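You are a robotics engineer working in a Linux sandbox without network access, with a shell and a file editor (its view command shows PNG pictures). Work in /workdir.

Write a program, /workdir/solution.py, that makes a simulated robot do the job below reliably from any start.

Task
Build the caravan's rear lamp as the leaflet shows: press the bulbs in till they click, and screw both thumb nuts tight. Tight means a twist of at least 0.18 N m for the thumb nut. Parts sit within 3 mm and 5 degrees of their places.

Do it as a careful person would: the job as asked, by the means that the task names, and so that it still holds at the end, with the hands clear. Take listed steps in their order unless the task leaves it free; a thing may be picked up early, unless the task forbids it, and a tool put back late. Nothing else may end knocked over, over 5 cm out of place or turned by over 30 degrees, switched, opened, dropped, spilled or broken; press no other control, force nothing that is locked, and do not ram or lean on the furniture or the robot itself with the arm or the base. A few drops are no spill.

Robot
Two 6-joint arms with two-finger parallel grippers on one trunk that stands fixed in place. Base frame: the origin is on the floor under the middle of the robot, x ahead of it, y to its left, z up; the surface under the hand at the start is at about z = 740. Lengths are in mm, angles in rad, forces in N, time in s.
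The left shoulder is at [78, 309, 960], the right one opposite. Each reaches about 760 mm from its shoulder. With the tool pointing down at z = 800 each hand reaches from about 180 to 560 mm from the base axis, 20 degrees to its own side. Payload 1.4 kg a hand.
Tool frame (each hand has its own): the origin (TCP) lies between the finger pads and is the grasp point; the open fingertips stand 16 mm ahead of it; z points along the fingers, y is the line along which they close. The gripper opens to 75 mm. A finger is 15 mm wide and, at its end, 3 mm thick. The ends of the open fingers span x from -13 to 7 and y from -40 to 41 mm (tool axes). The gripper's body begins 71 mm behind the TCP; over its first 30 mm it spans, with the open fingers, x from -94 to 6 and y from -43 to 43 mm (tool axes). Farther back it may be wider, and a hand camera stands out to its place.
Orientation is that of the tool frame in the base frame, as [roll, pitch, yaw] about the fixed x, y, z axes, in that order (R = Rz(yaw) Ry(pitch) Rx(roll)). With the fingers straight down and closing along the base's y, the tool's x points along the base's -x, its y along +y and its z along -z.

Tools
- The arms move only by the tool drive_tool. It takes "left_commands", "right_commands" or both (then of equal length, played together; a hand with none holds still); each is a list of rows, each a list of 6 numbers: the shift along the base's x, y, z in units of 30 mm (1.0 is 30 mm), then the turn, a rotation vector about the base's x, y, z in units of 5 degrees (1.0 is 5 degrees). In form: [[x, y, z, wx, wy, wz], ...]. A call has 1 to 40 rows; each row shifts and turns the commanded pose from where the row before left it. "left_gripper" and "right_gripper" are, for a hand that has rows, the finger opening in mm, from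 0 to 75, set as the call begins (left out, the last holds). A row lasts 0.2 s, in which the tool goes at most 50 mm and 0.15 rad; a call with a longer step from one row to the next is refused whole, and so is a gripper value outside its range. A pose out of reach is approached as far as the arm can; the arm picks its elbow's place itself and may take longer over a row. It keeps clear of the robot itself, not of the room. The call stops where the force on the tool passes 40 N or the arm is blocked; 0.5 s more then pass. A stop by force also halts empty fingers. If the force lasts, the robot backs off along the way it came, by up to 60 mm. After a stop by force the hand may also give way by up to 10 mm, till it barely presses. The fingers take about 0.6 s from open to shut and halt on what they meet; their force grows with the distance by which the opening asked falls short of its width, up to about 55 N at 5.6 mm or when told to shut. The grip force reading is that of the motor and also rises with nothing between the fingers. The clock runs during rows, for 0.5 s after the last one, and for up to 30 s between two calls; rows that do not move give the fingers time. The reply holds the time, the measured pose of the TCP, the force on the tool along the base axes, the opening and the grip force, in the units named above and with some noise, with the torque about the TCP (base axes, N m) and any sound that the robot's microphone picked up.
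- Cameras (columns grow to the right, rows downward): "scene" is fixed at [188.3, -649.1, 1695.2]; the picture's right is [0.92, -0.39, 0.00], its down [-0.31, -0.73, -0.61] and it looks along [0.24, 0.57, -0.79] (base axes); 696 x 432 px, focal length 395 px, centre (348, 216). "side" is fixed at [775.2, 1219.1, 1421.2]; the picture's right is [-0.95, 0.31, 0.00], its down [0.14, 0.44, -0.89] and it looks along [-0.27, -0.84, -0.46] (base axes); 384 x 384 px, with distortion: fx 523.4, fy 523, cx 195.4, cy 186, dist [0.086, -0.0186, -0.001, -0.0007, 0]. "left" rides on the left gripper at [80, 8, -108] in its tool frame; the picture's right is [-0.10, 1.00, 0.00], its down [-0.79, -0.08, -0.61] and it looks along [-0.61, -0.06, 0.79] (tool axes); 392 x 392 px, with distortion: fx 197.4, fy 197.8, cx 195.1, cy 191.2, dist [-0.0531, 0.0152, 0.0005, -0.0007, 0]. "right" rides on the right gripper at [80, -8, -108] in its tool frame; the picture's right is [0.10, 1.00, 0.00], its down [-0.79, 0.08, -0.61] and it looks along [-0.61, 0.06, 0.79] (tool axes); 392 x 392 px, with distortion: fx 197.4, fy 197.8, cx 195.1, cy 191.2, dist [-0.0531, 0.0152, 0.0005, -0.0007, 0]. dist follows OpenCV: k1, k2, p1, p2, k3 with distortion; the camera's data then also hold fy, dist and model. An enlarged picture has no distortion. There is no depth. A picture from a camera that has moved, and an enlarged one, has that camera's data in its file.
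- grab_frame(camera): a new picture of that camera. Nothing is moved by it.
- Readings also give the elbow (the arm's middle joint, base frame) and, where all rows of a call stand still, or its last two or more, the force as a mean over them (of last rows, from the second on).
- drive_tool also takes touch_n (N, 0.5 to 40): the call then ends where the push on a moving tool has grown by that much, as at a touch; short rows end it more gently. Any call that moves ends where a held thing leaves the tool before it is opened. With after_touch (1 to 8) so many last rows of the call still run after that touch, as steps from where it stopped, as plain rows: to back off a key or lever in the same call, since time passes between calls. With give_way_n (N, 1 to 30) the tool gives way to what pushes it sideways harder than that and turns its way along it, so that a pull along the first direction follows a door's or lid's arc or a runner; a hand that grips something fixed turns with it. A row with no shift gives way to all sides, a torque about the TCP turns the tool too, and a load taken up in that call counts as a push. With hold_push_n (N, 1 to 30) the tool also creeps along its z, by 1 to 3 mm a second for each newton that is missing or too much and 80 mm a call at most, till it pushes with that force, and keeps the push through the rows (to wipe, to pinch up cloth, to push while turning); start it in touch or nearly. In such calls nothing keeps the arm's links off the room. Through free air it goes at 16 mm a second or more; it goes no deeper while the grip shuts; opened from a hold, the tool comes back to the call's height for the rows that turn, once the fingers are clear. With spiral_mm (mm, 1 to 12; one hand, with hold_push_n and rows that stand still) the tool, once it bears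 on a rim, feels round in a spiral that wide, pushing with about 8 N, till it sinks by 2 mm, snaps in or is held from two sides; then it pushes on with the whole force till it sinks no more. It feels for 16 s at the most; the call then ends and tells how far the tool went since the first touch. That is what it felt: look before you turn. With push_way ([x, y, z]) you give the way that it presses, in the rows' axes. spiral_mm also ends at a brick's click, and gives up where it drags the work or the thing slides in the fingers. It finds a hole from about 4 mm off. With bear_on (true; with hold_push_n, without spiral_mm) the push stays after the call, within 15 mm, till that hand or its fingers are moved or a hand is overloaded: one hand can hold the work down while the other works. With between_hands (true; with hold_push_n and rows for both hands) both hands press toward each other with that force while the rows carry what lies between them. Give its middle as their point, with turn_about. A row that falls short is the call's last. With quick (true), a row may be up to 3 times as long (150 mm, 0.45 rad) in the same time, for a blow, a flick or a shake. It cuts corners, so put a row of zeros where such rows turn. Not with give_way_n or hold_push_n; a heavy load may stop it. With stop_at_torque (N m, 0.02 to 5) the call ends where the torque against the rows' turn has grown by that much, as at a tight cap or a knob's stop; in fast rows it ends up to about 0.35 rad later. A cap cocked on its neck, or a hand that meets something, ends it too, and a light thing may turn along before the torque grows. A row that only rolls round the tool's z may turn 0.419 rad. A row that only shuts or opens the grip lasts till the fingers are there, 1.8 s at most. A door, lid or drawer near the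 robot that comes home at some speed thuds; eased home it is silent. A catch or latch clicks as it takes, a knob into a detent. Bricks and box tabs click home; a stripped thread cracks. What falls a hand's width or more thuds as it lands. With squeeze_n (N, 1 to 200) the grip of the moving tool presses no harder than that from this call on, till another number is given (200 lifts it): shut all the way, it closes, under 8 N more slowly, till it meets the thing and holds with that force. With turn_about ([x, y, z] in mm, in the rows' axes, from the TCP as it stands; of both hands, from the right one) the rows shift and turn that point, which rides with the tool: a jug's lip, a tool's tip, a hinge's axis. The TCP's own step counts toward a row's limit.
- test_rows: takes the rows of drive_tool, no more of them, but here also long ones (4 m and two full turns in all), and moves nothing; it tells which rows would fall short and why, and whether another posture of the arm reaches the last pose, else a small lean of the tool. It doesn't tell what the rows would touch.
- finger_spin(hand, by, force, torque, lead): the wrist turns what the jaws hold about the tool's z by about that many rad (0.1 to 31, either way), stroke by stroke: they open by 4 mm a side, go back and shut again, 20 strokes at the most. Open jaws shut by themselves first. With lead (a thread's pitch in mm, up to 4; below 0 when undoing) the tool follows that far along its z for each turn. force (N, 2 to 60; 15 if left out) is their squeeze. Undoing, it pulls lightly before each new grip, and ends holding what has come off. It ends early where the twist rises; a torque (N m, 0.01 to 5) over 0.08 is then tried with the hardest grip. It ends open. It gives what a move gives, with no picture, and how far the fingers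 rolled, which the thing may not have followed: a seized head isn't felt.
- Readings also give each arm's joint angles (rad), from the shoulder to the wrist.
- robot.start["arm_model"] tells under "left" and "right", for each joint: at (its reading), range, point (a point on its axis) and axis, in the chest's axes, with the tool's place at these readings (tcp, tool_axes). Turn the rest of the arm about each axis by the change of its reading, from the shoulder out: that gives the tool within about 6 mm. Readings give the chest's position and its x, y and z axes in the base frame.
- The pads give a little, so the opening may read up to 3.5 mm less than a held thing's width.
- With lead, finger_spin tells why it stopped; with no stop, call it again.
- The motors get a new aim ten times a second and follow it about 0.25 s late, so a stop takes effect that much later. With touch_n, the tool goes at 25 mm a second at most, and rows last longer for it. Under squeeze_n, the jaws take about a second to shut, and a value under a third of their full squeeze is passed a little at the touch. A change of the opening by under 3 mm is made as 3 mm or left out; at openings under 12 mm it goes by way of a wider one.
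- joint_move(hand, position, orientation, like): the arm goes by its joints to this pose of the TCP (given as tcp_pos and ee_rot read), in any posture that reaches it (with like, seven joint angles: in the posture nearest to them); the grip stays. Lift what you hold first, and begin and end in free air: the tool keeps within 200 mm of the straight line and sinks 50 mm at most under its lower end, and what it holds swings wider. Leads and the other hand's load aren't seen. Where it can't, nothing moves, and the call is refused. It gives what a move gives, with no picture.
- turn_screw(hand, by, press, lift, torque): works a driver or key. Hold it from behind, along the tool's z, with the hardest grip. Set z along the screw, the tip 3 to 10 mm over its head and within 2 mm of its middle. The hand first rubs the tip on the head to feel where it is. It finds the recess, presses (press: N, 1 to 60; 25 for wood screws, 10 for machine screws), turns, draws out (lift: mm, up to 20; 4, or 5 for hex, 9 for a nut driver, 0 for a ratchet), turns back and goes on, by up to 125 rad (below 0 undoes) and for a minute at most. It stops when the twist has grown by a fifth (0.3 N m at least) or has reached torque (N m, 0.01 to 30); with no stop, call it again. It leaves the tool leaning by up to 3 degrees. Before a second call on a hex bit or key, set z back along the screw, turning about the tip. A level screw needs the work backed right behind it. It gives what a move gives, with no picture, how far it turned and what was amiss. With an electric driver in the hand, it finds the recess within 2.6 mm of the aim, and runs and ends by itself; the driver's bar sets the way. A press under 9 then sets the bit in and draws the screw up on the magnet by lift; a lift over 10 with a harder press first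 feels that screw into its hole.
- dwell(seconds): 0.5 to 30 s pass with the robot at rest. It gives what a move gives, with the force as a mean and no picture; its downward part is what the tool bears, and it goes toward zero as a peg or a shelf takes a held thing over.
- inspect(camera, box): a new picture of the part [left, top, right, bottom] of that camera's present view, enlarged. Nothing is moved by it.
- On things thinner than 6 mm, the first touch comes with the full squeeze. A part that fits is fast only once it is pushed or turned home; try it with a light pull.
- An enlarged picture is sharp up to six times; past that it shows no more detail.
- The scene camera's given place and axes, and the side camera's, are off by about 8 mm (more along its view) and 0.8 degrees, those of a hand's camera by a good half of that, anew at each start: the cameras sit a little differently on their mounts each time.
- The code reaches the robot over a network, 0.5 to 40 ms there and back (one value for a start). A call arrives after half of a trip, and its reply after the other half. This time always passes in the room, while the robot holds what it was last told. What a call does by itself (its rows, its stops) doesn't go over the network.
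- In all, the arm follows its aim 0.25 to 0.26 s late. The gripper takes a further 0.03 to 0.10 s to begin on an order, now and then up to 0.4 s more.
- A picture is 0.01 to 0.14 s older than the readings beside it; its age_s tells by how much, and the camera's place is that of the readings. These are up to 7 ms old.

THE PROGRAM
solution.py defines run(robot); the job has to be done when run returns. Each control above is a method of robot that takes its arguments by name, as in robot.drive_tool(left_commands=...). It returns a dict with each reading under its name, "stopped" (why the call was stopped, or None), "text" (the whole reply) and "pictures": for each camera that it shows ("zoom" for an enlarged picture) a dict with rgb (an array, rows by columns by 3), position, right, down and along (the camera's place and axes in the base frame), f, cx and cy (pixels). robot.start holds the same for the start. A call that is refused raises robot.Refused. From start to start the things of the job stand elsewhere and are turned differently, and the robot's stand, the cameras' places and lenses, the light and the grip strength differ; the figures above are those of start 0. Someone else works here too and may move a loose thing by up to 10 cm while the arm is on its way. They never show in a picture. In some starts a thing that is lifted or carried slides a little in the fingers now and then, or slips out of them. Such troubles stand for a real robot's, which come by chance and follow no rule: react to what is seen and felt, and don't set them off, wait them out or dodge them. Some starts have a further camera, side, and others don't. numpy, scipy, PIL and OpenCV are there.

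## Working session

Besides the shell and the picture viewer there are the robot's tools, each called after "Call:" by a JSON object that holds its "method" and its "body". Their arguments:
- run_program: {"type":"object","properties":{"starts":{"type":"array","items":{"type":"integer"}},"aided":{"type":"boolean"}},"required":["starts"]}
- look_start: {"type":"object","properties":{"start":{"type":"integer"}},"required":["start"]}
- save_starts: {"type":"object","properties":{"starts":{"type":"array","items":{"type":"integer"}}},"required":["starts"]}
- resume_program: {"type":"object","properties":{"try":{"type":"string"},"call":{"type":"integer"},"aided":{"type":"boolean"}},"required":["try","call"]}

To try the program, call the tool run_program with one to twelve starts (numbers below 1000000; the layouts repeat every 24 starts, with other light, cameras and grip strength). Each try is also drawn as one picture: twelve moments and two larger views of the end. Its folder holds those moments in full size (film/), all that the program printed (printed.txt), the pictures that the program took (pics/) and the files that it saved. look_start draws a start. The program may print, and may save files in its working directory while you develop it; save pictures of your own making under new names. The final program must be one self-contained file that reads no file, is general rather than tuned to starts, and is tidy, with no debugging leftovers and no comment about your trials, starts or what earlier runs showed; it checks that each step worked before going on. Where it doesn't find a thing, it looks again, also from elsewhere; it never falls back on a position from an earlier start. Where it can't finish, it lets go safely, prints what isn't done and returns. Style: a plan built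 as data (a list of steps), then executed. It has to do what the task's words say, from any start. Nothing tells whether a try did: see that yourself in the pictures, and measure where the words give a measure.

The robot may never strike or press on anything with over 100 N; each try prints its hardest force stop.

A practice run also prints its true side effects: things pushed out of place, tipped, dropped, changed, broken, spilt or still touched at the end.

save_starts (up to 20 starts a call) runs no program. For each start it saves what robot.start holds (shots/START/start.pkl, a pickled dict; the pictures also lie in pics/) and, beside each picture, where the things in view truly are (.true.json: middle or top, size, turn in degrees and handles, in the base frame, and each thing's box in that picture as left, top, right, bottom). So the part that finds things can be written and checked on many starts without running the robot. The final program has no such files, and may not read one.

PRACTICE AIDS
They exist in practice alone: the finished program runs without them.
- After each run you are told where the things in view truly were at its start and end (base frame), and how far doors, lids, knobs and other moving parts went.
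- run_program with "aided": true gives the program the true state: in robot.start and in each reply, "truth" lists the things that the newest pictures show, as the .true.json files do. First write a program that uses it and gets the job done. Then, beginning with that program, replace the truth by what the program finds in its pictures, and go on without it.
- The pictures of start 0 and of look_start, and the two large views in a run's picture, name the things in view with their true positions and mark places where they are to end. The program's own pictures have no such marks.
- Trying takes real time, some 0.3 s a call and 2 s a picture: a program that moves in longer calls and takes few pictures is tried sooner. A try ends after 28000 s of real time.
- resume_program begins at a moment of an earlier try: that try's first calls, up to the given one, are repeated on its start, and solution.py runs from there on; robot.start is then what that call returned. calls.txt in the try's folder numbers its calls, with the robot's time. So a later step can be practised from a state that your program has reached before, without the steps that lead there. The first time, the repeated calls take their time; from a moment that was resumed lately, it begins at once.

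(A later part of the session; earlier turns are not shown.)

```bash
cd /workdir && cat src/d_arm.py
```

```text
# ---------------------------------------------------------------- the arms

STICK = np.array([5, 15, -15, 12, 8, 8]) * 1e-3     # lag at which a joint breaks free (rad)
LAG = np.array([4, 12.5, 9, 6, 6.5, 6.5]) * 1e-3    # and by which it trails once it moves
STIFF = np.array([80, 80, 80, 15, 10, 10]) * 1e3    # N mm for each rad that a joint is held from its command
SHOULDER = np.eye(6)[1]
ENCODER = np.array([0.7, 0.6, 0.6, 1.2, 1.2, 0.8]) * 1e-3


def camera_of(picture):
    u, _, vt = np.linalg.svd(np.array([picture["right"], picture["down"], picture["along"]], float).T)
    return pose(picture["position"], u @ vt)


def reading_of(reply, hand):
    roll, pitch, yaw = reply[hand + "_ee_rot"]
    return pose(reply[hand + "_tcp_pos"], turn(2, yaw) @ turn(1, pitch) @ turn(0, roll))


def weight_torque(q):
    """Roughly what the arm's own weight puts on shoulder, elbow and pitch (N m)."""
    q = np.moveaxis(np.asarray(q), -1, 0)
    pitch = 1.7 * np.sin(q[1] + q[2] + q[3])
    elbow = pitch + 5.1 * np.sin(q[1] + q[2] - CRANK)
    return np.stack([elbow + 8.5 * np.sin(q[1]), elbow, pitch], -1)


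class Arm:
    """One arm. Poses are true ones; Calibration finds its errors: zeros, camera, sag, play and footing."""

    DOUBT = np.r_[np.array([1.5, 1, 1.2, 3, 2.5, 5]) * DEG, [0.45 * DEG] * 3, 4, 4, 7,
                  np.array([0.02, 0.04, 0.1, 0.04, 0.5, 0.8, 0.1]) * DEG, 3, 3, 2]
    USUAL = np.r_[np.zeros(12), np.array([0.05, 0.02, 0.33, 0.09]) * DEG, np.zeros(6)]

    def __init__(self, robot, hand, errors):
        self.robot, self.hand, self.errors = robot, hand, errors
        self.reply = robot.start
        self.command = reading_of(self.reply, hand)
        self.mount = inv(self.command) @ camera_of(robot.start["pictures"][hand])
        self.frame = View(robot.start["pictures"][hand])
        self.play, self.rested, self.bias = 0.0, None, np.zeros(6)
        self.clicked = False
        self.load, self.grasp, self.hold = None, None, None      # the thing held, its grip, its pose in the tool's frame

    def value(self, name):
        return self.reply[f"{self.hand}_{name}"]

    def motors(self):
        return inverse(self.hand, reading_of(self.reply, self.hand))

    def offsets(self, q, errors=None):
        e = self.errors if errors is None else errors
        sag = weight_torque(q) * e[12:15]
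        return e[:6] + np.concatenate([np.full_like(sag[..., :1], -e[15] * self.play), sag, 0 * sag[..., :2]], -1)

    def tool(self, q=None, errors=None):
        q = self.motors() if q is None else q
        return self.footing(errors) @ forward(self.hand, q + self.offsets(q, errors))

    def footing(self, errors=None):
        hub = pose(waist(self.hand))
        return hub @ exp((self.errors if errors is None else errors)[16:22]) @ inv(hub)

    def lens(self, errors=None):
        """The camera in the tool's frame."""
        return self.mount @ exp((self.errors if errors is None else errors)[6:12])

    def joints(self, T):
        """Motor angles that bring the tool to T."""
        q = inverse(self.hand, inv(self.footing()) @ T)
        return q - self.offsets(q - self.offsets(q))

    def slack(self, T):
        """How far the joints stay from their ends at T (rad); below zero it is out of reach."""
        q = self.joints(T)
        return np.minimum(q - LOW, HIGH - q).min(-1)

    def take(self, reply):
        before = self.motors()[0]
        self.reply = reply
        self.clicked |= any(sound in str(reply.get("heard")) for sound in ("snap", "click"))
        self.play = np.clip(self.play + (self.motors()[0] - before) / 0.003, -1, 1)
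        if reply["stopped"]:
            self.command = reading_of(reply, self.hand)
        if self.load and (self.value("opening") < self.grasp.least or "left the tool" in str(reply["stopped"])):
            lost, self.load = self.load, None
            raise Trouble(f"the {lost.kind.name} has slipped out of the fingers")
        return reply

    def drive(self, angles, grip=None, may_stop=False, **options):
        """Lead the command through these motor angles, one set a row. Returns whether it was stopped."""
        path = [self.command]
        for T in forward(self.hand, np.clip(np.array(angles) + self.bias, LOW - [0, 0, STRETCH, 0, 0, 0], HIGH)):
            A, way = path[-1], log(inv(path[-1]) @ T)
            n = int(max(norm(way[:3]) / 0.14, norm(way[3:]) / 48)) + 1
            path += [between(A, T, i / n) for i in range(1, n)] + [T]
        for first in range(1, len(path), 40):
            rows = []
            for T in path[first:first + 40]:
                twist = log(pose(R=T[:3, :3] @ self.command[:3, :3].T))[:3]
                rows.append([*((T[:3, 3] - self.command[:3, 3]) / 30).tolist(), *(twist / (5 * DEG)).tolist()])
                self.command = T
            call = {self.hand + "_commands": rows, **options}
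            if grip is not None:
                call[self.hand + "_gripper"] = float(np.clip(grip, 0, 75))
            if self.take(self.robot.drive_tool(**call))["stopped"]:
                if not may_stop:
                    raise Trouble(self.reply["stopped"])
                return True
        return False

    def commanded(self):
        return inverse(self.hand, self.command) - self.bias

    def sweep(self, waypoints, step=40.0, **options):
        """Go through these motor angles, evenly in the joints."""
        path, a = [], self.commanded()
        for b in waypoints:
            fine = forward(self.hand, np.linspace(a, b, 21))
            pace = max(np.max(abs(log(inv(A) @ B)) / ([0.085] * 3 + [step * 0.7] * 3)) for A, B in zip(fine, fine[1:]))
            path += list(np.linspace(a, b, int(20 * pace) + 2)[1:])
            a = b
        return self.drive(path, **options)

    def straight(self, q, T, step):
        """Commands for a straight way from the motor angles q to T, each joint ahead by what it trails."""
        A, B = forward(self.hand, q), forward(self.hand, self.joints(T))
        way = log(inv(A) @ B)
        n = int(max(norm(way[:3]) / 0.1, norm(way[3:]) / step)) + 1
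        q = inverse(self.hand, np.array([between(A, B, i / n) for i in range(n + 1)]))
        return q[1:] + LAG * np.tanh(np.diff(q, axis=0) * n / 0.005)

    def line(self, T, step=15.0, **options):
        return self.drive(self.straight(self.motors(), T, step), **options)

    def shake(self, q, which=np.ones(6), gain=0.0):
        """Swing these joints' commands about q ever less, so that they come to rest near it in spite of sticking."""
        swing = np.array([1.5 * (1 - i / 8) * (-1) ** i for i in range(9)])
        self.drive(q + swing[:, None] * STICK * which)
        self.bias = np.clip(self.bias + gain * which * np.clip(q - self.motors(), -0.008, 0.008), -0.012, 0.012)

    def settle(self, T, within=1.0, tries=4, point=(0, 0, 0)):
        """In free air, bring a point of the tool this near to where T puts it."""
        for attempt in range(tries):
            self.shake(self.joints(T), gain=0.25)
            miss = norm((moved(self.tool(), point) - moved(T, point)) * [1, 1, 0.6])
            note("settle", attempt, (moved(self.tool(), point) - moved(T, point)))
            if miss < within:
                break

    def levers(self, q, point):
        """How a point of the tool moves with each joint."""
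        return slopes(lambda a: moved(self.tool(a), point), q)

    def poise(self, T, point, height):
        """Come to rest this high over T, on the arc along which the shoulder alone would take the tool there."""
        q = self.joints(T)
        q += SHOULDER * height / self.levers(q, point)[2, 1]
        self.line(raised(self.tool(q), 2))
        self.shake(q, gain=0.25)

    def aim(self, target, point, within=0.45, tries=8):
        """Trim the wrist till the shoulder alone, going down, would bring a point of the tool to the target."""
        for attempt in range(tries):
            q, way = self.motors(), target - moved(self.tool(), point)
            levers = self.levers(q, point)
            change = np.r_[0, 0, 0, np.linalg.solve(levers[:, [1, 3, 4]], way)[1:], 0]
            misses = abs(change) * norm(levers - np.outer(levers[:, 1], levers[2] / levers[2, 1]), axis=0)
            which = misses > 0.6 * within
            height = -way[2] + levers[2] @ change
            note("aim", attempt, misses[3:5], -way[2])
            if height < 2.5:
                self.drive([q + SHOULDER * ((5 - height) / levers[2, 1] - LAG)] * 2)
            elif norm(misses) < within:
                break
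            else:
                self.shake(q + change * which, which, 0.25)

    def above(self, T, height):
        """T raised, and drawn in toward the arm as far as reach demands."""
        inward = (waist(self.hand) - T[:3, 3]) * [1, 1, 0]
        options = pose(np.outer(np.arange(0, 100, 4), inward / norm(inward)) + height * UP) @ T
        return options[np.minimum(self.slack(options), 0.08).argmax()]

    def grip(self, opening, **options):
        return self.drive([self.commanded()] * 2, opening, **options)

    def rest(self):
        """Let the arm come to a stand, unless it has just done so."""
        if self.rested is not self.reply:
            self.drive([self.commanded()])
            self.rested = self.reply

    def bearing(self, T, force, point):
        """The command with which the tool, held up at T, bears straight down on a point of it with this force."""
        q = self.joints(T)
        return q - force * self.levers(q, point)[2] / STIFF

    def lower(self, T, point, first, force):
        """Bring the tool down to T, the first millimetres by the shoulder alone, and bear on it there."""
        q = self.motors()
        dropped = q - SHOULDER * first / self.levers(q, point)[2, 1]
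        start = np.linspace(q, dropped, 3) + SHOULDER * LAG
        way = self.straight(dropped, T, 4)
        push = self.bearing(T, force, point) - self.joints(T)
        return self.drive([*start, *way, *(way[-1] + np.linspace(0.5, 1, 2)[:, None] * push)])

    def land(self, T, point, rim, force, aside):
        """From the poised pose, go down to T past an edge rim above it, aiming this far aside of the true way.

        Returns how far the point of the tool stays from its place."""
        target = moved(T, point) + rim * UP + aside
        self.aim(target, point)
        self.lower(T, point, (moved(self.tool(), point) - target)[2] + 2, force)
        return moved(self.tool(), point) - moved(T, point)

    def relax(self):
        """Command the pose that the tool has, so that it no longer pushes."""
        self.take(self.robot.joint_move(hand=self.hand, position=self.value("tcp_pos"), orientation=self.value("ee_rot"),
                                        like=self.value("joint angles")))
        self.command = reading_of(self.reply, self.hand)

    def camera(self):
        return self.tool() @ self.lens()

    def picture(self, box=None, finest=np.inf):
        box = [0, 0, *self.frame.size] if box is None else box
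        reply = self.robot.inspect(camera=self.hand, box=[int(v) for v in box])
        return View(reply["pictures"]["zoom"], finest)

    def close_up(self, X, margin=15):
        """An enlarged picture round the points X, given in the camera's frame."""
        X = np.c_[X[:, :2], np.maximum(X[:, 2], 20)]
        p, size = self.frame.pixels(X), self.frame.size
        pad = margin * self.frame.f / X[:, 2].min()
        low, high = np.clip(p.min(0) - pad, 0, size), np.clip(p.max(0) + pad, 0, size)
        side = int(np.clip((high - low).max(), 66, size.min()))
        corner = np.clip((low + high - side) // 2, 0, size - side)
        return self.picture([*corner, *(corner + side)], 3 * X[:, 2].mean())

    def screens(self):
        """The gripper as it stands before its own camera."""
        return placed(gripper(self.value("opening")), inv(self.lens()))


class Calibration:
    """A Kalman filter over the lamp's place and both arms' errors, fed by pictures of the lamp."""

    def __init__(self, robot):
        n = len(Arm.DOUBT)
        self.state = np.r_[0, 0, 0, Arm.USUAL, Arm.USUAL]
        self.cover = np.diag(np.r_[100, 100, 0.3, Arm.DOUBT, Arm.DOUBT] ** 2)
        self.slices = {hand: slice(3 + i * n, 3 + (i + 1) * n) for i, hand in enumerate(SIDE)}
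        self.arms = {hand: Arm(robot, hand, self.state[part]) for hand, part in self.slices.items()}

    def lamp(self):
        return on_table(*self.state[:3])

    def expect(self, arm, state, q):
        errors = state[self.slices[arm.hand]]
        return inv(arm.tool(q, errors) @ arm.lens(errors)) @ on_table(*state[:3])

    def linear(self, arm, state):
        """The lamp as expected in the arm's camera, its slopes by the state, and the readings' scatter."""
        q = arm.motors()
        T = self.expect(arm, state, q)
        H = slopes(lambda s: log(inv(T) @ self.expect(arm, s, q)), state)
        G = slopes(lambda a: log(inv(T) @ self.expect(arm, state, a)), q) * ENCODER
        return T, H, G @ G.T + spread(0.02, 0.02, 0.1, 0.1)

    def learn(self, arm, seen, info):
        """Take in the lamp's pose as seen by the arm's camera."""
        state = self.state.copy()
        for _ in range(3):
            T, H, scatter = self.linear(arm, state)
            gain = self.cover @ H.T @ inv(H @ self.cover @ H.T + scatter + inv(info + 1e-6 * np.eye(6)))
            state = self.state + gain @ (log(inv(T) @ seen) + H @ (state - self.state))
        self.state[:] = state
        self.cover = self.cover - gain @ H @ self.cover
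```

```bash
cd /workdir && cat src/b_vision.py src/c_shapes.py src/e_room.py
```

```text
# ---------------------------------------------------------------- shapes in pictures


class Solid:
    """A convex body, or a flat patch. Its cue names the measure that is higher inside its outline."""

    def __init__(self, points, cue=None, rounding=0.0, weight=1.0, glossy=False):
        self.points, self.cue, self.glossy = np.array(points, float), cue, glossy
        self.rounding, self.weight, self.faces = rounding, weight, None
        if np.linalg.matrix_rank(self.points - self.points[0], 1e-6) == 3:
            self.faces = np.unique(ConvexHull(self.points).equations.round(5), axis=0) - [0, 0, 0, rounding]

    def showing(self, T):
        """The corners that show the body's colour: glossy faces seen at a slant mirror the table instead."""
        if not self.glossy:
            return self.points
        eye = inv(T)[:3, 3]
        facing = self.faces[self.faces @ np.r_[eye, 1] > 0.3 * norm(eye - self.points.mean(0))]
        return self.points[(self.points @ facing[:, :3].T + facing[:, 3] + self.rounding > -0.01).any(1)]

    def hides(self, T, X):
        """Which of the points X lie behind this body, posed by T; all in a camera's frame."""
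        normals = self.faces[:, :3] @ T[:3, :3].T
        closing = X @ normals.T
        with np.errstate(all="ignore"):
            t = (normals @ T[:3, 3] - self.faces[:, 3]) / closing
        enters, leaves = np.where(closing < 0, t, 0).max(1), np.where(closing > 0, t, 9).min(1)
        return (enters < leaves) & (enters < 1 - 1.5 / norm(X, axis=1))


def block(dx, dy, z, at=(0, 0), rounding=0.0, **more):
    z = (z[0] + rounding, z[-1] - rounding)
    return Solid([[at[0] + i * (dx / 2 - rounding), at[1] + j * (dy / 2 - rounding), h]
                  for i in (-1, 1) for j in (-1, 1) for h in z], rounding=rounding, **more)


def rings(profile, at=(0, 0), **more):
    """A turned body from its (diameter, height) pairs."""
    a = np.arange(40) * np.pi / 20
    return Solid([[at[0] + d / 2 * np.cos(t), at[1] + d / 2 * np.sin(t), z] for d, z in profile for t in a], **more)


def drum(d, z, at=(0, 0), **more):
    return rings([(d, h) for h in z], at, **more)


def placed(shape, T):
    return [(solid, T) for solid in shape]


class View:
    """One undistorted picture."""

    def __init__(self, picture, finest=np.inf):
        rgb = np.asarray(picture["rgb"])
        width = round(rgb.shape[1] * min(1, finest / picture["f"]))
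        scale = width / rgb.shape[1]
        self.rgb = cv2.resize(rgb, (width, round(rgb.shape[0] * scale)), interpolation=cv2.INTER_AREA)
        self.f, self.centre = picture["f"] * scale, np.array([picture["cx"], picture["cy"]]) * scale
        self.size = np.array(self.rgb.shape[1::-1])
        self.cues = {}

    def pixels(self, X):
        return X[..., :2] / X[..., 2:] * self.f + self.centre

    def cue(self, name):
        if name not in self.cues:
            r, g, b = cv2.split(cv2.GaussianBlur(self.rgb.astype(np.float32), (0, 0), 0.7))
            self.cues[name] = CUES[name](r, g, b)
        return self.cues[name]

    def corners(self, solid, T):
        """The body's corners in the camera's frame, cut off just before the lens."""
        C = moved(T, solid.showing(T))
        near = C[:, 2] < 15
        if not near.any():
            return C
        a, b = C[near][:, None], C[~near][None]
        return np.vstack([C[~near], (a + (b - a) * (15 - a[..., 2:]) / (b - a)[..., 2:]).reshape(-1, 3)])

    def outline(self, solid, T, step):
        """Points on the body's outline (camera frame) and their outward normals in the picture."""
        C = self.corners(solid, T)
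        if len(C) == 0:
            return np.zeros((0, 3)), np.zeros((0, 2))
        P = self.pixels(C)
        a = cv2.convexHull(P.astype(np.float32), returnPoints=False)[:, 0]
        b = np.roll(a, -1)
        length = norm(P[b] - P[a], axis=1)
        run = np.r_[0, np.cumsum(length)]
        t = np.arange(step / 2, run[-1], step)
        k = np.searchsorted(run, t) - 1
        u, a, b = (t - run[k]) / length[k], a[k], b[k]
        u = u * C[a, 2] / ((1 - u) * C[b, 2] + u * C[a, 2])
        X = C[a] + (C[b] - C[a]) * u[:, None]
        n = (P[b] - P[a])[:, ::-1] * [1, -1] / length[k, None]
        N = np.c_[n, -(n * X[:, :2]).sum(1) / X[:, 2]]
        X = X + solid.rounding * N / norm(N, axis=1)[:, None]
        p = self.pixels(X)
        inside = ((p > 3) & (p < self.size - 3)).all(1)
        return X[inside], n[inside]

    def edges(self, shape, T, screens, step=5):
        """The unhidden outline of each of the shape's bodies that has a cue."""
        bodies = [(b, B) for b, B in placed(shape, T) + screens if b.faces is not None]
        bounds = [self.bounds(b, B) for b, B in bodies]
        for solid in shape:
            if solid.cue:
                X, n = self.outline(solid, T, step)
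                p, shown = self.pixels(X), np.ones(len(X), bool)
                for (body, B), (low, high) in zip(bodies, bounds):
                    near = shown & ((p > low) & (p < high)).all(1)
                    if body is not solid and near.any():
                        shown[near] = ~body.hides(B, X[near])
                if shown.any():
                    yield solid, X[shown], n[shown]

    def bounds(self, solid, T):
        C = self.corners(solid, T)
        if len(C) == 0:
            return np.inf, -np.inf
        p, pad = self.pixels(C), 2 * solid.rounding * self.f / C[:, 2].min()
        return p.min(0) - pad, p.max(0) + pad

    def mask(self, bodies, grow=0):
        mask = np.zeros(self.rgb.shape[:2], np.uint8)
        for solid, T in bodies:
            C = self.corners(solid, T)
            if len(C):
                hull = cv2.convexHull((self.pixels(C) * 4 - 2).astype(np.int32))
                cv2.fillConvexPoly(mask, hull, 1, shift=2)
                rim = int(2 * (grow + solid.rounding * self.f / C[:, 2].mean()))
                if rim:
                    cv2.polylines(mask, [hull], True, 1, rim, shift=2)
        return mask > 0

    def feel(self, cue, p, n, reach):
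        """How far along n from the pixels p the cue drops most sharply, and by how much."""
        s = np.arange(-reach - 1, reach + 1.01, 0.5)
        side = np.array([-1.5, 0, 1.5])[:, None, None] * n[:, ::-1] * [-1, 1]
        q = ((p + side)[:, :, None] + n[:, None] * s[:, None] - 0.5).astype(np.float32).reshape(-1, len(s), 2)
        profile = cv2.remap(self.cue(cue), q, None, cv2.INTER_LINEAR, borderMode=cv2.BORDER_REPLICATE)
        profile = profile.reshape(3, len(p), len(s), -1).mean(0)
        drop = profile[:, :-2] - profile[:, 2:]
        drop = drop[..., 0] if drop.shape[2] == 1 else norm(drop, axis=2)
        peak = (drop[:, 1:-1] >= drop[:, :-2]) & (drop[:, 1:-1] > drop[:, 2:])
        merit = peak * np.sqrt(np.maximum(drop[:, 1:-1], 0)) * np.exp(-0.5 * (s[2:-2] / reach) ** 2)
        i, j = np.arange(len(p)), merit.argmax(1) + 1
        a, b, c = drop[i, j - 1], drop[i, j], drop[i, j + 1]
        return s[j + 1] + 0.25 * (a - c) / np.minimum(a - 2 * b + c, -1e-6), b * (merit.max(1) > 0)


CUES = {
    "dark": lambda r, g, b: -(r + g + b) / 3,
    "light": lambda r, g, b: (r + g + b) / 3,
    "slate": lambda r, g, b: b - r - g / 2,
    "brass": lambda r, g, b: r - b,
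    "grey": lambda r, g, b: 130 * np.log((b + 8) / (r + 8)),
    "warm": lambda r, g, b: 80 * np.log((r + 8) / (b + 8)),
    "red": lambda r, g, b: 80 * np.log((r + 8) / (g + 8)),
    "any": lambda r, g, b: cv2.merge([(r + g + b) / 4, r - g, g - b]),
}


@dataclass
class Fit:
    T: np.ndarray        # the thing in the camera's frame
    info: np.ndarray     # what the edges tell about its six-vector
    share: float         # share of the outline that lies on an edge
    count: int           # outline points looked at


def spread(tilt, yaw, level, height):
    """Covariance of a pose from its uncertainties in degrees and mm."""
    return np.diag(np.square([tilt * DEG, tilt * DEG, yaw * DEG, level, level, height]))


def carried(doubt, T):
    """The same covariance for a frame that lies at T in the old one."""
    A = slopes(lambda x: log(inv(T) @ exp(x) @ T), np.zeros(6))
    return A @ doubt @ A.T


def fit(views, shape, guess, doubt, screens=(), reach=8, start=None):
    """Shift a shape, posed in the camera's frame, till its outline lies on the pictures' edges.

    Beside the pose it solves for how far all edges seem swollen, so that blur does not pass for nearness."""
    T, prior = guess if start is None else start, np.diag([0.0] * 6 + [10.0])
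    prior[:6, :6] = inv(doubt)
    finest = max(view.f for view in views)
    for span in [s for s in (24, 24, 16, 16, 12, 12, 8, 8, 5, 5, 3, 3, 2, 2) if s <= reach]:
        rows = [np.zeros((0, 10))]
        for view in views:
            width = max(2, round(span * view.f / finest))
            for solid, X, n in view.edges(shape, T, list(screens), 5 if span <= 3 else 8):
                miss, contrast = view.feel(solid.cue, view.pixels(X), n, width)
                N = view.f * np.c_[n, -(n * X[:, :2]).sum(1) / X[:, 2]] / X[:, 2:] @ T[:3, :3]
                rows.append(np.c_[np.cross(moved(inv(T), X), N), N, view.f / X[:, 2] * (span <= 3), miss,
                                  np.clip((contrast - 1) / 3, 0, 1), np.full(len(X), solid.weight)])
        rows = np.vstack(rows)
        J, miss, sharp, weight = rows[:, :7], rows[:, 7], rows[:, 8], rows[:, 9]
        x, drift = np.zeros(7), np.r_[log(inv(guess) @ T), 0]
        for scale in (1.0, 0.7, 0.5, 0.35, 0.35):
            w = sharp * weight / (1 + ((miss - J @ x) / (span * scale)) ** 2) ** 2
            info = (J.T * w) @ J
            x = np.linalg.solve(info + prior, (J.T * w) @ miss - prior @ drift)
        T = T @ exp(x[:6])
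    share = (weight * sharp * (abs(miss - J @ x) < 1.1)).sum() / max(weight.sum(), 1e-9)
    return Fit(T, info[:6, :6] - np.outer(info[:6, 6], info[6, :6]) / (info[6, 6] + prior[6, 6]), share, len(miss))


def seek(views, shape, guess, doubt, screens, good, tries=20):
    """The same from scattered first guesses, till one of them is good."""
    best = None
    for attempt in range(tries):
        start = guess @ exp(RANDOM.multivariate_normal(np.zeros(6), doubt) * (attempt > 0))
        found = fit(views, shape, guess, doubt, screens, 12, start)
        if best is None or found.share * np.sqrt(found.count) > best.share * np.sqrt(best.count):
            best = found
        if best.share > good:
            break
    return best


# ---------------------------------------------------------------- the kit and the gripper

SOCKETS = (93.0, 31.0, -31.0, -93.0)     # along the lamp, from its left end
STUDS = (160.0, -160.0)
DECK, PAD_TOP, SOCKET_TOP, STUD_TOP = 20.0, 25.0, 38.0, 50.0

LAMP = [block(95.7, 363.6, (0, 19.3), rounding=3.2, cue="slate", weight=0.4)]
for y in SOCKETS:
    LAMP += [block(49.9, 49.9, (19.6, 24.3), (0, y), rounding=1.5, cue="dark"),
             drum(18.8, (25, 37.8), (0, y), rounding=0.75, cue="brass", weight=0.7)]
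for y in STUDS:
    LAMP += [drum(24, (DECK, 23), (0, y), cue="dark"), drum(5.8, (36, STUD_TOP), (0, y), cue="light", weight=0.5)]
    LAMP += [block(15.7, 21.4, (0, 3), (x, y * 15 / 16), cue="dark", weight=0.4) for x in (-53.8, 53.8)]

GRIPPER_BODY = Solid(list(itertools.product((-94, 9), (-70, 70), (-60, -110))))


def gripper(opening):
    """Bodies that cover the gripper in its own camera's view, in the tool's frame."""
    tip = [(x, y, 17.5) for x in (-13, 5) for y in (-1, 4)]
    shank = [(x, y, -22) for x in (-25, 8) for y in (-1, 10)]
    root = [(x, y, z) for x, z in ((9, -42), (9, -70), (-90, -70)) for y in (-1, 31)]
    return [GRIPPER_BODY] + [Solid([(x, s * (opening / 2 + y), z) for x, y, z in piece])
                             for s in (-1, 1) for piece in (tip + shank, shank + root)]


# ---------------------------------------------------------------- room to move


def skin(solids, step):
    """Points about a step apart all over these bodies."""
    corners, filling = [], []
    for solid in solids:
        hull = ConvexHull(solid.points)
        corners.append(solid.points[hull.vertices])
        for triangle in solid.points[hull.simplices]:
            n = int(2 * norm(triangle - np.roll(triangle, 1, 0), axis=1).max() / step) + 1
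            filling.append(np.array([(i, j, n - i - j) for i in range(n + 1) for j in range(n + 1 - i)]) @ triangle / n)
    kept = np.zeros((0, 3))
    for points, gap in ((np.vstack(corners), min(step / 2, 4)), (np.vstack(filling), step)):
        for p in points:
            if not (norm(kept - p, axis=1) < gap).any():
                kept = np.vstack([kept, p])
    return kept


def lump(dx, dy, z, at=(0, 0), corner=0.0):
    """An upright box with round corners, as an obstacle: middle, half sizes, corner radius."""
    return np.array([*at, (z[0] + z[1]) / 2]), np.array([dx, dy, z[1] - z[0]]) / 2, corner


def distance(X, middle, half, corner):
    q = abs(X - middle) - half + [corner, corner, 0]
    x, y, z = q[..., 0], q[..., 1], q[..., 2]
    flat = np.hypot(np.maximum(x, 0), np.maximum(y, 0)) + np.minimum(np.maximum(x, y), 0) - corner
    return np.hypot(np.maximum(flat, 0), np.maximum(z, 0)) + np.minimum(np.maximum(flat, z), 0)


def clearance(poses, points, things, enough=40.0):
    """For each pose, how far the points that ride on it stay from the things."""
    X = moved(poses, points)
    gap = np.full(len(poses), enough)
    low, high = X.min(1), X.max(1)
    for thing in things:
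        for middle, half, corner in thing.kind.lumps:
            centre, reach = moved(thing.T, middle), abs(thing.T[:3, :3]) @ half + enough
            near = ((low < centre + reach) & (high > centre - reach)).all(1)
            if near.any():
                gap[near] = np.minimum(gap[near], distance(moved(inv(thing.T), X[near]), middle, half, corner).min(1))
    return gap


def headroom(poses, points):
    return moved(poses, points)[..., 2].min(-1) - TABLE


FINGERTIPS = np.array([-2.5, 0, 16])
FINGER = skin([Solid([(x, y, z) for z, xs, thick in ((16, (-10, 5), 3), (-22, (-23, 7), 9)) for x in xs for y in (0, thick)])], 8)
KNUCKLE = skin([Solid([(x, y, z) for z, xs, thick in ((-22, (-23, 7), 9), (-70, (-88, 7), 14)) for x in xs for y in (0, thick)])], 16)
PALM = skin([block(100, 86, (-101, -71), (-44, 0)), drum(70, (-190, -101), (-44, 0))], 25)
EYE = skin([block(26, 26, (-121, -95), (80, 0)), block(70, 8, (-116, -108), (30, 0))], 14)


def hand_points(hand, opening):
    finger = np.vstack([FINGER, KNUCKLE]) + [0, opening / 2, 0]
    return np.vstack([finger, finger * [1, -1, 1], PALM, EYE + [0, -8 * SIDE[hand], 0]])
```

```bash
cd /workdir && cat src/g_finding.py src/h_grasps.py
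```

```text
# ---------------------------------------------------------------- finding things on the table

CELL = 2.5
XS, YS = np.arange(190, 880, CELL), np.arange(-680, 680, CELL)


class Shot:
    """Pictures taken from one place, with the colours in them told against the table's wood."""

    def __init__(self, arm, views, screens=()):
        self.views, self.camera, self.gripper = views, arm.camera(), arm.screens()
        self.plans = {}
        table = placed([block(640, 1300, (-1, 0), (540, 0))], inv(self.camera) @ on_table(0, 0))
        wood = np.vstack([v.rgb[v.mask(table) & ~v.mask([*self.gripper, *screens], 8)] for v in views] + [[(150, 130, 105)]])
        wood = wood[wood[:, 2] < 0.9 * wood[:, 0]] + 8.0
        self.wood = np.exp(np.median(np.log(wood), 0))

    def screens(self, things):
        return self.gripper + [b for thing in things for b in placed(thing.kind.shape, inv(self.camera) @ thing.T)]

    def tint(self, view, name):
        """From -1 to 1: how clearly each pixel has this colour."""
        r, g, b = cv2.split(np.log((cv2.GaussianBlur(view.rgb.astype(np.float32), (0, 0), 1) + 8) / self.wood))
        dark, red, blue = (-0.55 - np.maximum(r, g)) / 0.15, r - g, b - g
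        tests = {"dark": [dark, (blue - red) / 0.04], "pale": [-dark, (blue - red - 0.06) / 0.04],
                 "red": [(red - 0.25) / 0.1, (blue + 0.15) / 0.08], "orange": [(red - 0.2) / 0.1, -(blue + 0.15) / 0.08],
                 "brass": [(-0.25 - blue) / 0.1, (0.32 - red) / 0.08]}
        return np.clip(np.min(tests[name], 0), -1, 1).astype(np.float32)

    def votes(self, kind, things):
        """The kind's colour on a plan of the table, and how much each cell of it counts."""
        X = moved(inv(self.camera), np.stack([*np.meshgrid(XS, YS, indexing="ij"),
                                              np.full((len(XS), len(YS)), TABLE + kind.level)], -1).reshape(-1, 3))
        X = X.reshape(len(XS), len(YS), 3)
        total, weight, screens = 0, 0, self.screens(things)
        for view in self.views:
            p = np.where(X[..., 2:] > 10, view.pixels(X) - 0.5, -9).astype(np.float32)
            shown = cv2.remap((~view.mask(screens, 3) & ~view.mask(self.gripper, 8)).astype(np.float32), p, None, cv2.INTER_NEAREST)
            shown *= np.minimum(1, (400 / norm(X, axis=2)) ** 3)
            total, weight = total + shown * cv2.remap(self.tint(view, kind.tint), p, None, cv2.INTER_LINEAR), weight + shown
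        return total, weight


def footprint(kind, yaw):
    """Weights on the plan: up where the thing covers the table, down on a band round it."""
    T = pose(R=turn(2, yaw)) @ kind.rest
    half = int(max(norm(moved(T, solid.points)[:, :2], axis=1).max() for solid in kind.shape) / CELL) + 8
    inside, behind = np.zeros((2, 2 * half + 1, 2 * half + 1), np.uint8)
    for solid in kind.shape:
        hull = cv2.convexHull((8 * (moved(T, solid.points)[:, 1::-1] / CELL + half)).astype(np.int32))
        cv2.fillConvexPoly(inside if solid.cue else behind, hull, 1, shift=3)
    band = (cv2.distanceTransform(1 - inside, cv2.DIST_L2, 3) < 6) & (inside + behind == 0)
    return (inside / inside.sum() - band / band.sum()).astype(np.float32) / 2


def likely_places(shots, kind, things, yaws=None):
    """Where the plan looks most like this kind, best first: score and pose on the table."""
    total, weight = np.sum([shot.votes(kind, things) for shot in shots], 0)
    plan = np.where(weight > 0.05, total / np.maximum(weight, 0.05), -0.3).astype(np.float32)
    if yaws is None:
        yaws = np.arange(0, max(kind.period, 1), 3 if kind is FRAME else 15) * DEG
    scores = np.array([cv2.filter2D(plan, -1, footprint(kind, yaw), borderType=cv2.BORDER_REPLICATE) for yaw in yaws])
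    best = scores.max(0)
    while best.max() > 0.2:
        i, j = np.unravel_index(best.argmax(), best.shape)
        yield best[i, j], on_table(XS[i], YS[j], yaws[scores[:, i, j].argmax()])
        best[max(i - 8, 0):i + 9, max(j - 8, 0):j + 9] = 0


def settle_on(shot, kind, places, things, level=8, yaw=10):
    """The best fit of a thing lying on the table, from these first guesses."""
    screens, doubt = shot.screens(things), carried(spread(0.3, yaw, level, 0.7), kind.rest)
    fits = [fit(shot.views, kind.shape, inv(shot.camera) @ T @ kind.rest, doubt, screens, 12) for T in places]
    best = max(fits, key=lambda f: f.share)
    T = shot.camera @ best.T @ inv(kind.rest)
    return on_table(*T[:2, 3], yaw_of(T)), best


def in_sight(shot, kind, T, things):
    """The share of the thing that the shot should show, and how clearly that part has its colour."""
    body, screens = placed([s for s in kind.shape if s.cue], inv(shot.camera) @ T), shot.screens(things)
    shown, colour, whole = 0, 0, 1
    for view in shot.views:
        mask = view.mask(body) & ~view.mask(screens, 2)
        if mask.sum() > shown:
            shown, colour = mask.sum(), shot.tint(view, kind.tint)[mask].mean()
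            points = np.vstack([view.corners(solid, B) for solid, B in body])
            whole = max(view.mask(body).sum(), shown)
            p = view.pixels(points)
            whole /= max(((p > 0) & (p < view.size)).all(1).mean(), 0.05)
    return shown / whole, colour, shown


def lens_turn(shot, kind, T, things):
    """The lens's place turned so that its flanges lie where they are seen, and how clearly."""
    screens, merits = shot.screens(things), []
    for quarter in (0, 1):
        C, hits = inv(shot.camera) @ T @ pose(R=turn(2, quarter * np.pi / 2)), 0
        for view in shot.views:
            flanges = view.mask(placed(kind.shape[1:], C)) & ~view.mask(screens + placed(LENS_BODY, C), 1)
            hits += shot.tint(view, kind.tint)[flanges].sum() * (C[2, 3] / view.f) ** 2
        merits.append(hits)
    return T @ pose(R=turn(2, np.argmax(merits) * np.pi / 2)), abs(merits[0] - merits[1])


def confirm(shots, kind, T, things):
    """The thing of this kind near the place T, if the clearest shots bear it out."""
    sights = [in_sight(shot, kind, T @ kind.rest, things) for shot in shots]
    order = np.argsort([-share ** 4 * np.sqrt(pixels) for share, _, pixels in sights])
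    turns = range(0, 90, 15) if kind.period == 90 else [0]
    best, most = None, 0.0
    for shot in [shots[i] for i in order[:3] if sights[i][0] > 0.3]:
        place, found = settle_on(shot, kind, [T @ pose(R=turn(2, a * DEG)) for a in turns], things)
        colour = in_sight(shot, kind, place @ kind.rest, things)[1]
        if colour > 0.5 and found.share > 0.4 and colour * found.share > most and found.count > 10:
            best, most = place, colour * found.share
        if most > 0.6:
            break
    if best is None:
        return None
    if kind.period == 90:
        best = max((lens_turn(shot, kind, best, things) for shot in shots), key=lambda answer: answer[1])[0]
    return Thing(kind, best @ kind.rest)


def find_things(shots, things):
    """Add to the list whatever of the kit is missing from it and shows in these shots."""
    for kind in LOOSE:
        yaws = np.arange(-12, 13, 2) * DEG if kind is LEAFLET else None
        for _ in range(kind.number - sum(thing.kind is kind for thing in things)):
            places = itertools.islice(likely_places(shots, kind, things, yaws), 6)
            found = (confirm(shots, kind, T, things) for score, T in places if score > 0.35)
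            thing = next((thing for thing in found if thing and stands_free(thing, things)), None)
            if thing is None:
                break
            things.append(thing)


def stands_free(thing, things):
    cores = np.array([middle for middle, _, _ in thing.kind.lumps[:1]])
    return thing.kind is LEAFLET or clearance(thing.T[None], cores, [t for t in things if t.kind is not FRAME])[0] > 6


# ---------------------------------------------------------------- choosing grasps


@dataclass(eq=False)
class Grip:
    """A family of tool poses in a part's frame, which differ in lean and in depth."""
    poses: np.ndarray
    cost: np.ndarray
    spins: np.ndarray    # turns of the part that leave the grip as it is
    least: float         # the opening with the part in the fingers lies between least and most
    most: float
    opening: float
    squeeze: float
    fits: bool = True    # whether the part can be fitted to the lamp from this grip
    margin: float = 1.0  # share of the usual distance that the hand keeps from the table and from its limits


def grip_on(middles, leans, depths, spins, width, opening, squeeze, fits=True):
    """Middles are poses whose y is the closing line; the part's middle lies depth beyond the TCP."""
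    choices = list(itertools.product(middles, leans, depths))
    poses = [middle @ pose(R=leaning(0, lean * DEG)) @ pose([2, 0, -depth]) for middle, lean, depth in choices]
    cost = [abs(lean) / 150 + (depth - min(depths)) / 40 + fits * abs(middle[0, 3]) / 300 for middle, lean, depth in choices]
    return Grip(np.array(poses), np.array(cost), pose(R=turn(2, np.array(spins) * DEG)),
                width - 4.5, width + 3, opening, squeeze, fits)


def stretch_on(kind, points, yaws, spread, tilt, least, opening):
    """Grips by the very fingertips, aslant by up to spread and tilt, for parts at the end of the arm's reach."""
    poses, cost = [], []
    for point, yaw, askew, slant, lean, (x, depth) in itertools.product(
            points, yaws, np.linspace(-spread, spread, 5 if spread else 1), np.arange(-tilt, tilt + 1, 8),
            range(20, 70, 2), ((2, 9), (5, 12), (7, 14))):
        R = turn(2, (yaw + askew) * DEG) @ turn(0, slant * DEG) @ leaning(0, lean * DEG)
        poses.append(inv(kind.rest) @ pose(point, R) @ pose([x, 0, -depth]))
        cost.append((askew / 40) ** 2 + (slant / 40) ** 2 + (depth - 9) ** 2 / 30)
    return Grip(np.array(poses), np.array(cost) / 3, pose()[None], least, opening - 2, opening, 25, False, 0.0)


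def middle(x=0.0, z=0.0, yaw=0.0):
    return pose([x, 0, z], turn(2, yaw * DEG))


ROUND, HALF, QUARTERS = range(0, 360, 10), (0, 180), range(0, 360, 90)
LEANS = range(-20, 55, 4)
LENSES = (RED, ORANGE, WHITE)
GRIPS = {
    REFLECTOR: [grip_on([middle(0, 12)], range(-12, 25, 4), (5, 8), ROUND, 46, 64, 25),
                grip_on([middle(0, 12)], range(28, 55, 4), (5, 8, 11), ROUND, 46, 64, 25, fits=False)],
    NUT: [grip_on([middle(0, 11)], LEANS, (7, 10), ROUND, 28, 46, 30)],
    BULB: [grip_on([middle(0, GLASS)], range(-135, 136, 3), (6, 8, 10), ROUND, 25, 43, 30)],
    FRAME: [grip_on([middle(x, 7) for x in range(-80, 81, 20)], range(-20, 21, 4), (11, 12.5, 14), HALF, 71.5, 75, 55),
            grip_on([middle(149.5, z, yaw) for yaw in (-90, 90) for z in (7, 9, 11)], LEANS, (12,), HALF, 57, 73, 55, fits=False)],
    **{kind: [grip_on([middle(0, 38, yaw) for yaw in (0, 90)], LEANS, (0,), HALF, 56, 75, 25)] for kind in LENSES},
}
UPRIGHT = grip_on([middle(0, GLASS)], range(0, 25, 4), (6, 8, 10), ROUND, 25, 43, 35)
BAD = -9.0


def stretches(kind):
    if kind is BULB:
        return [stretch_on(kind, [(0, 0, 12.6)], HALF, 36, 32, 18, 38),
                stretch_on(kind, [(-27, 0, 9)], HALF, 30, 32, 9, 30),
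                stretch_on(kind, [(-10.5, 0, 11)], (-90, 90), 16, 8, 36, 60)]
    if kind is FRAME:
        return [stretch_on(kind, [(x, 0, 8) for x in (-150, 150)], HALF, 24, 0, 30, 60)]
    if kind in LENSES:
        return [stretch_on(kind, [(0, 0, 45)], QUARTERS, 20, 8, 50, 75)]
    return [stretch_on(kind, [(0, 0, 16 if kind is REFLECTOR else 12)], ROUND, 0, 24, GRIPS[kind][0].least, GRIPS[kind][0].opening - 6)]


def rate(arm, grip, T, things, lift):
    """For a part at T, the merit of each of the grip's poses at its best spin, and the poses so spun."""
    spun = grip.spins[:, None] @ grip.poses
    tools, merit = T @ spun, np.full(spun.shape[:2], BAD)
    slack = arm.slack(tools) + STRETCH * (1 - grip.margin)
    able = (slack > 0.02) & (tools[..., 2, 2] < -0.3)
    if grip.margin:
        able[able] = arm.slack(raised(tools[able], lift)) > 0
    points = hand_points(arm.hand, grip.opening)
    tips = points[:, 2] > -30
    able[able] = np.minimum(headroom(tools[able], points[tips]) - 1.2 * grip.margin,
                            headroom(tools[able], points[~tips]) + 3 - 8 * grip.margin) > 0
    if able.any():
        room = np.minimum(clearance(tools[able], points, things, 20.0), headroom(tools[able], points[~tips]) + 6 - 6 * grip.margin)
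        merit[able] = np.where(room > 2.5, np.sqrt(abs(room) / 20) + np.sqrt(np.minimum(slack[able], 0.4) / 0.4), BAD)
    best = merit.argmax(0), np.arange(len(grip.poses))
    return merit[best] - grip.cost, spun[best]


@dataclass
class Move:
    """Take a part by the tool pose take (in its frame) and set it down at place, where that pose is put."""
    merit: float
    arm: Arm
    grip: Grip
    take: np.ndarray
    put: np.ndarray = None
    place: np.ndarray = None


def ratings(arms, kind, T, things, lift=25):
    return {(arm, grip): rate(arm, grip, T, things, lift) for arm in arms for grip in GRIPS[kind]}


def best_move(here, there, place):
    moves = []
    for (arm, grip), (merit, puts) in there.items():
        both = np.minimum(here[arm, grip][0], merit) + 0.2 * (here[arm, grip][0] + merit)
        k = both.argmax()
        moves.append(Move(both[k], arm, grip, here[arm, grip][1][k], puts[k], place))
    return max(moves, key=lambda move: move.merit)


def free_places(kind, things, count):
    """Random places on the table with room for this kind of part."""
    n = 40 * count
    places = pose(np.c_[RANDOM.uniform(260, 620, n), RANDOM.uniform(-480, 480, n), np.full(n, TABLE)],
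                  turn(2, RANDOM.uniform(0, 2 * np.pi, n))) @ kind.rest
    return places[clearance(places, outside(kind), things) > 22][:count]


@functools.cache
def outside(kind):
    return skin([block(2 * half[0], 2 * half[1], (at[2] - half[2], at[2] + half[2]), at[:2]) if not corner
                 else drum(2 * corner, (at[2] - half[2], at[2] + half[2]), at[:2]) for at, half, corner in kind.lumps], 14)


def next_move(arms, thing, goal, things, lift):
    """The move to the goal, or else the first of two by way of a place on the table; None if there is neither."""
    others = [t for t in things if t is not thing]
    here = ratings(arms, thing.kind, thing.T, others)
    there = {key: value for key, value in ratings(arms, thing.kind, goal, others, lift).items() if key[1].fits}
    best = best_move(here, there, goal)
    most, ceiling = best.merit, min(best_move(here, here, None).merit, best_move(there, there, None).merit)
    for tried, place in enumerate(free_places(thing.kind, others, 200)):
        if ceiling < 0 or most > ceiling - (0.6 if tried < 40 else 1.2) and most > 0:
            break
        via = ratings(arms, thing.kind, place, others)
        first = best_move(here, via, place)
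        merit = min(first.merit, best_move(via, there, goal).merit) - 0.3
        if merit > most:
            best, most = first, merit
    return best if most > -1 else None


def first_hold(arms, thing, things):
    """Any move that gets hold of the thing, so as to bring it nearer; None if there is none."""
    others, moves = [t for t in things if t is not thing], []
    for grip, arm in itertools.product(GRIPS[thing.kind] + stretches(thing.kind), arms):
        merit, takes = rate(arm, grip, thing.T, others, 25)
        moves.append(Move(merit.max(), arm, grip, takes[merit.argmax()]))
    best = max(moves, key=lambda move: move.merit)
    return best if best.merit > -1 else None


def spare_place(arm, things):
    """The move that puts the arm's load, as it is held, on the table well within reach."""
    held, moves = replace(arm.grasp, poses=inv(arm.hold)[None], cost=np.zeros(1)), []
    for place in free_places(arm.load.kind, things, 600):
        (merit,), (put,) = rate(arm, held, raised(place, 4), things, 25)
        merit -= abs(norm((place[:3, 3] - waist(arm.hand))[:2]) - 400) / 200
        moves.append(Move(merit, arm, arm.grasp, None, put, place))
    return max(moves, key=lambda move: move.merit)
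```

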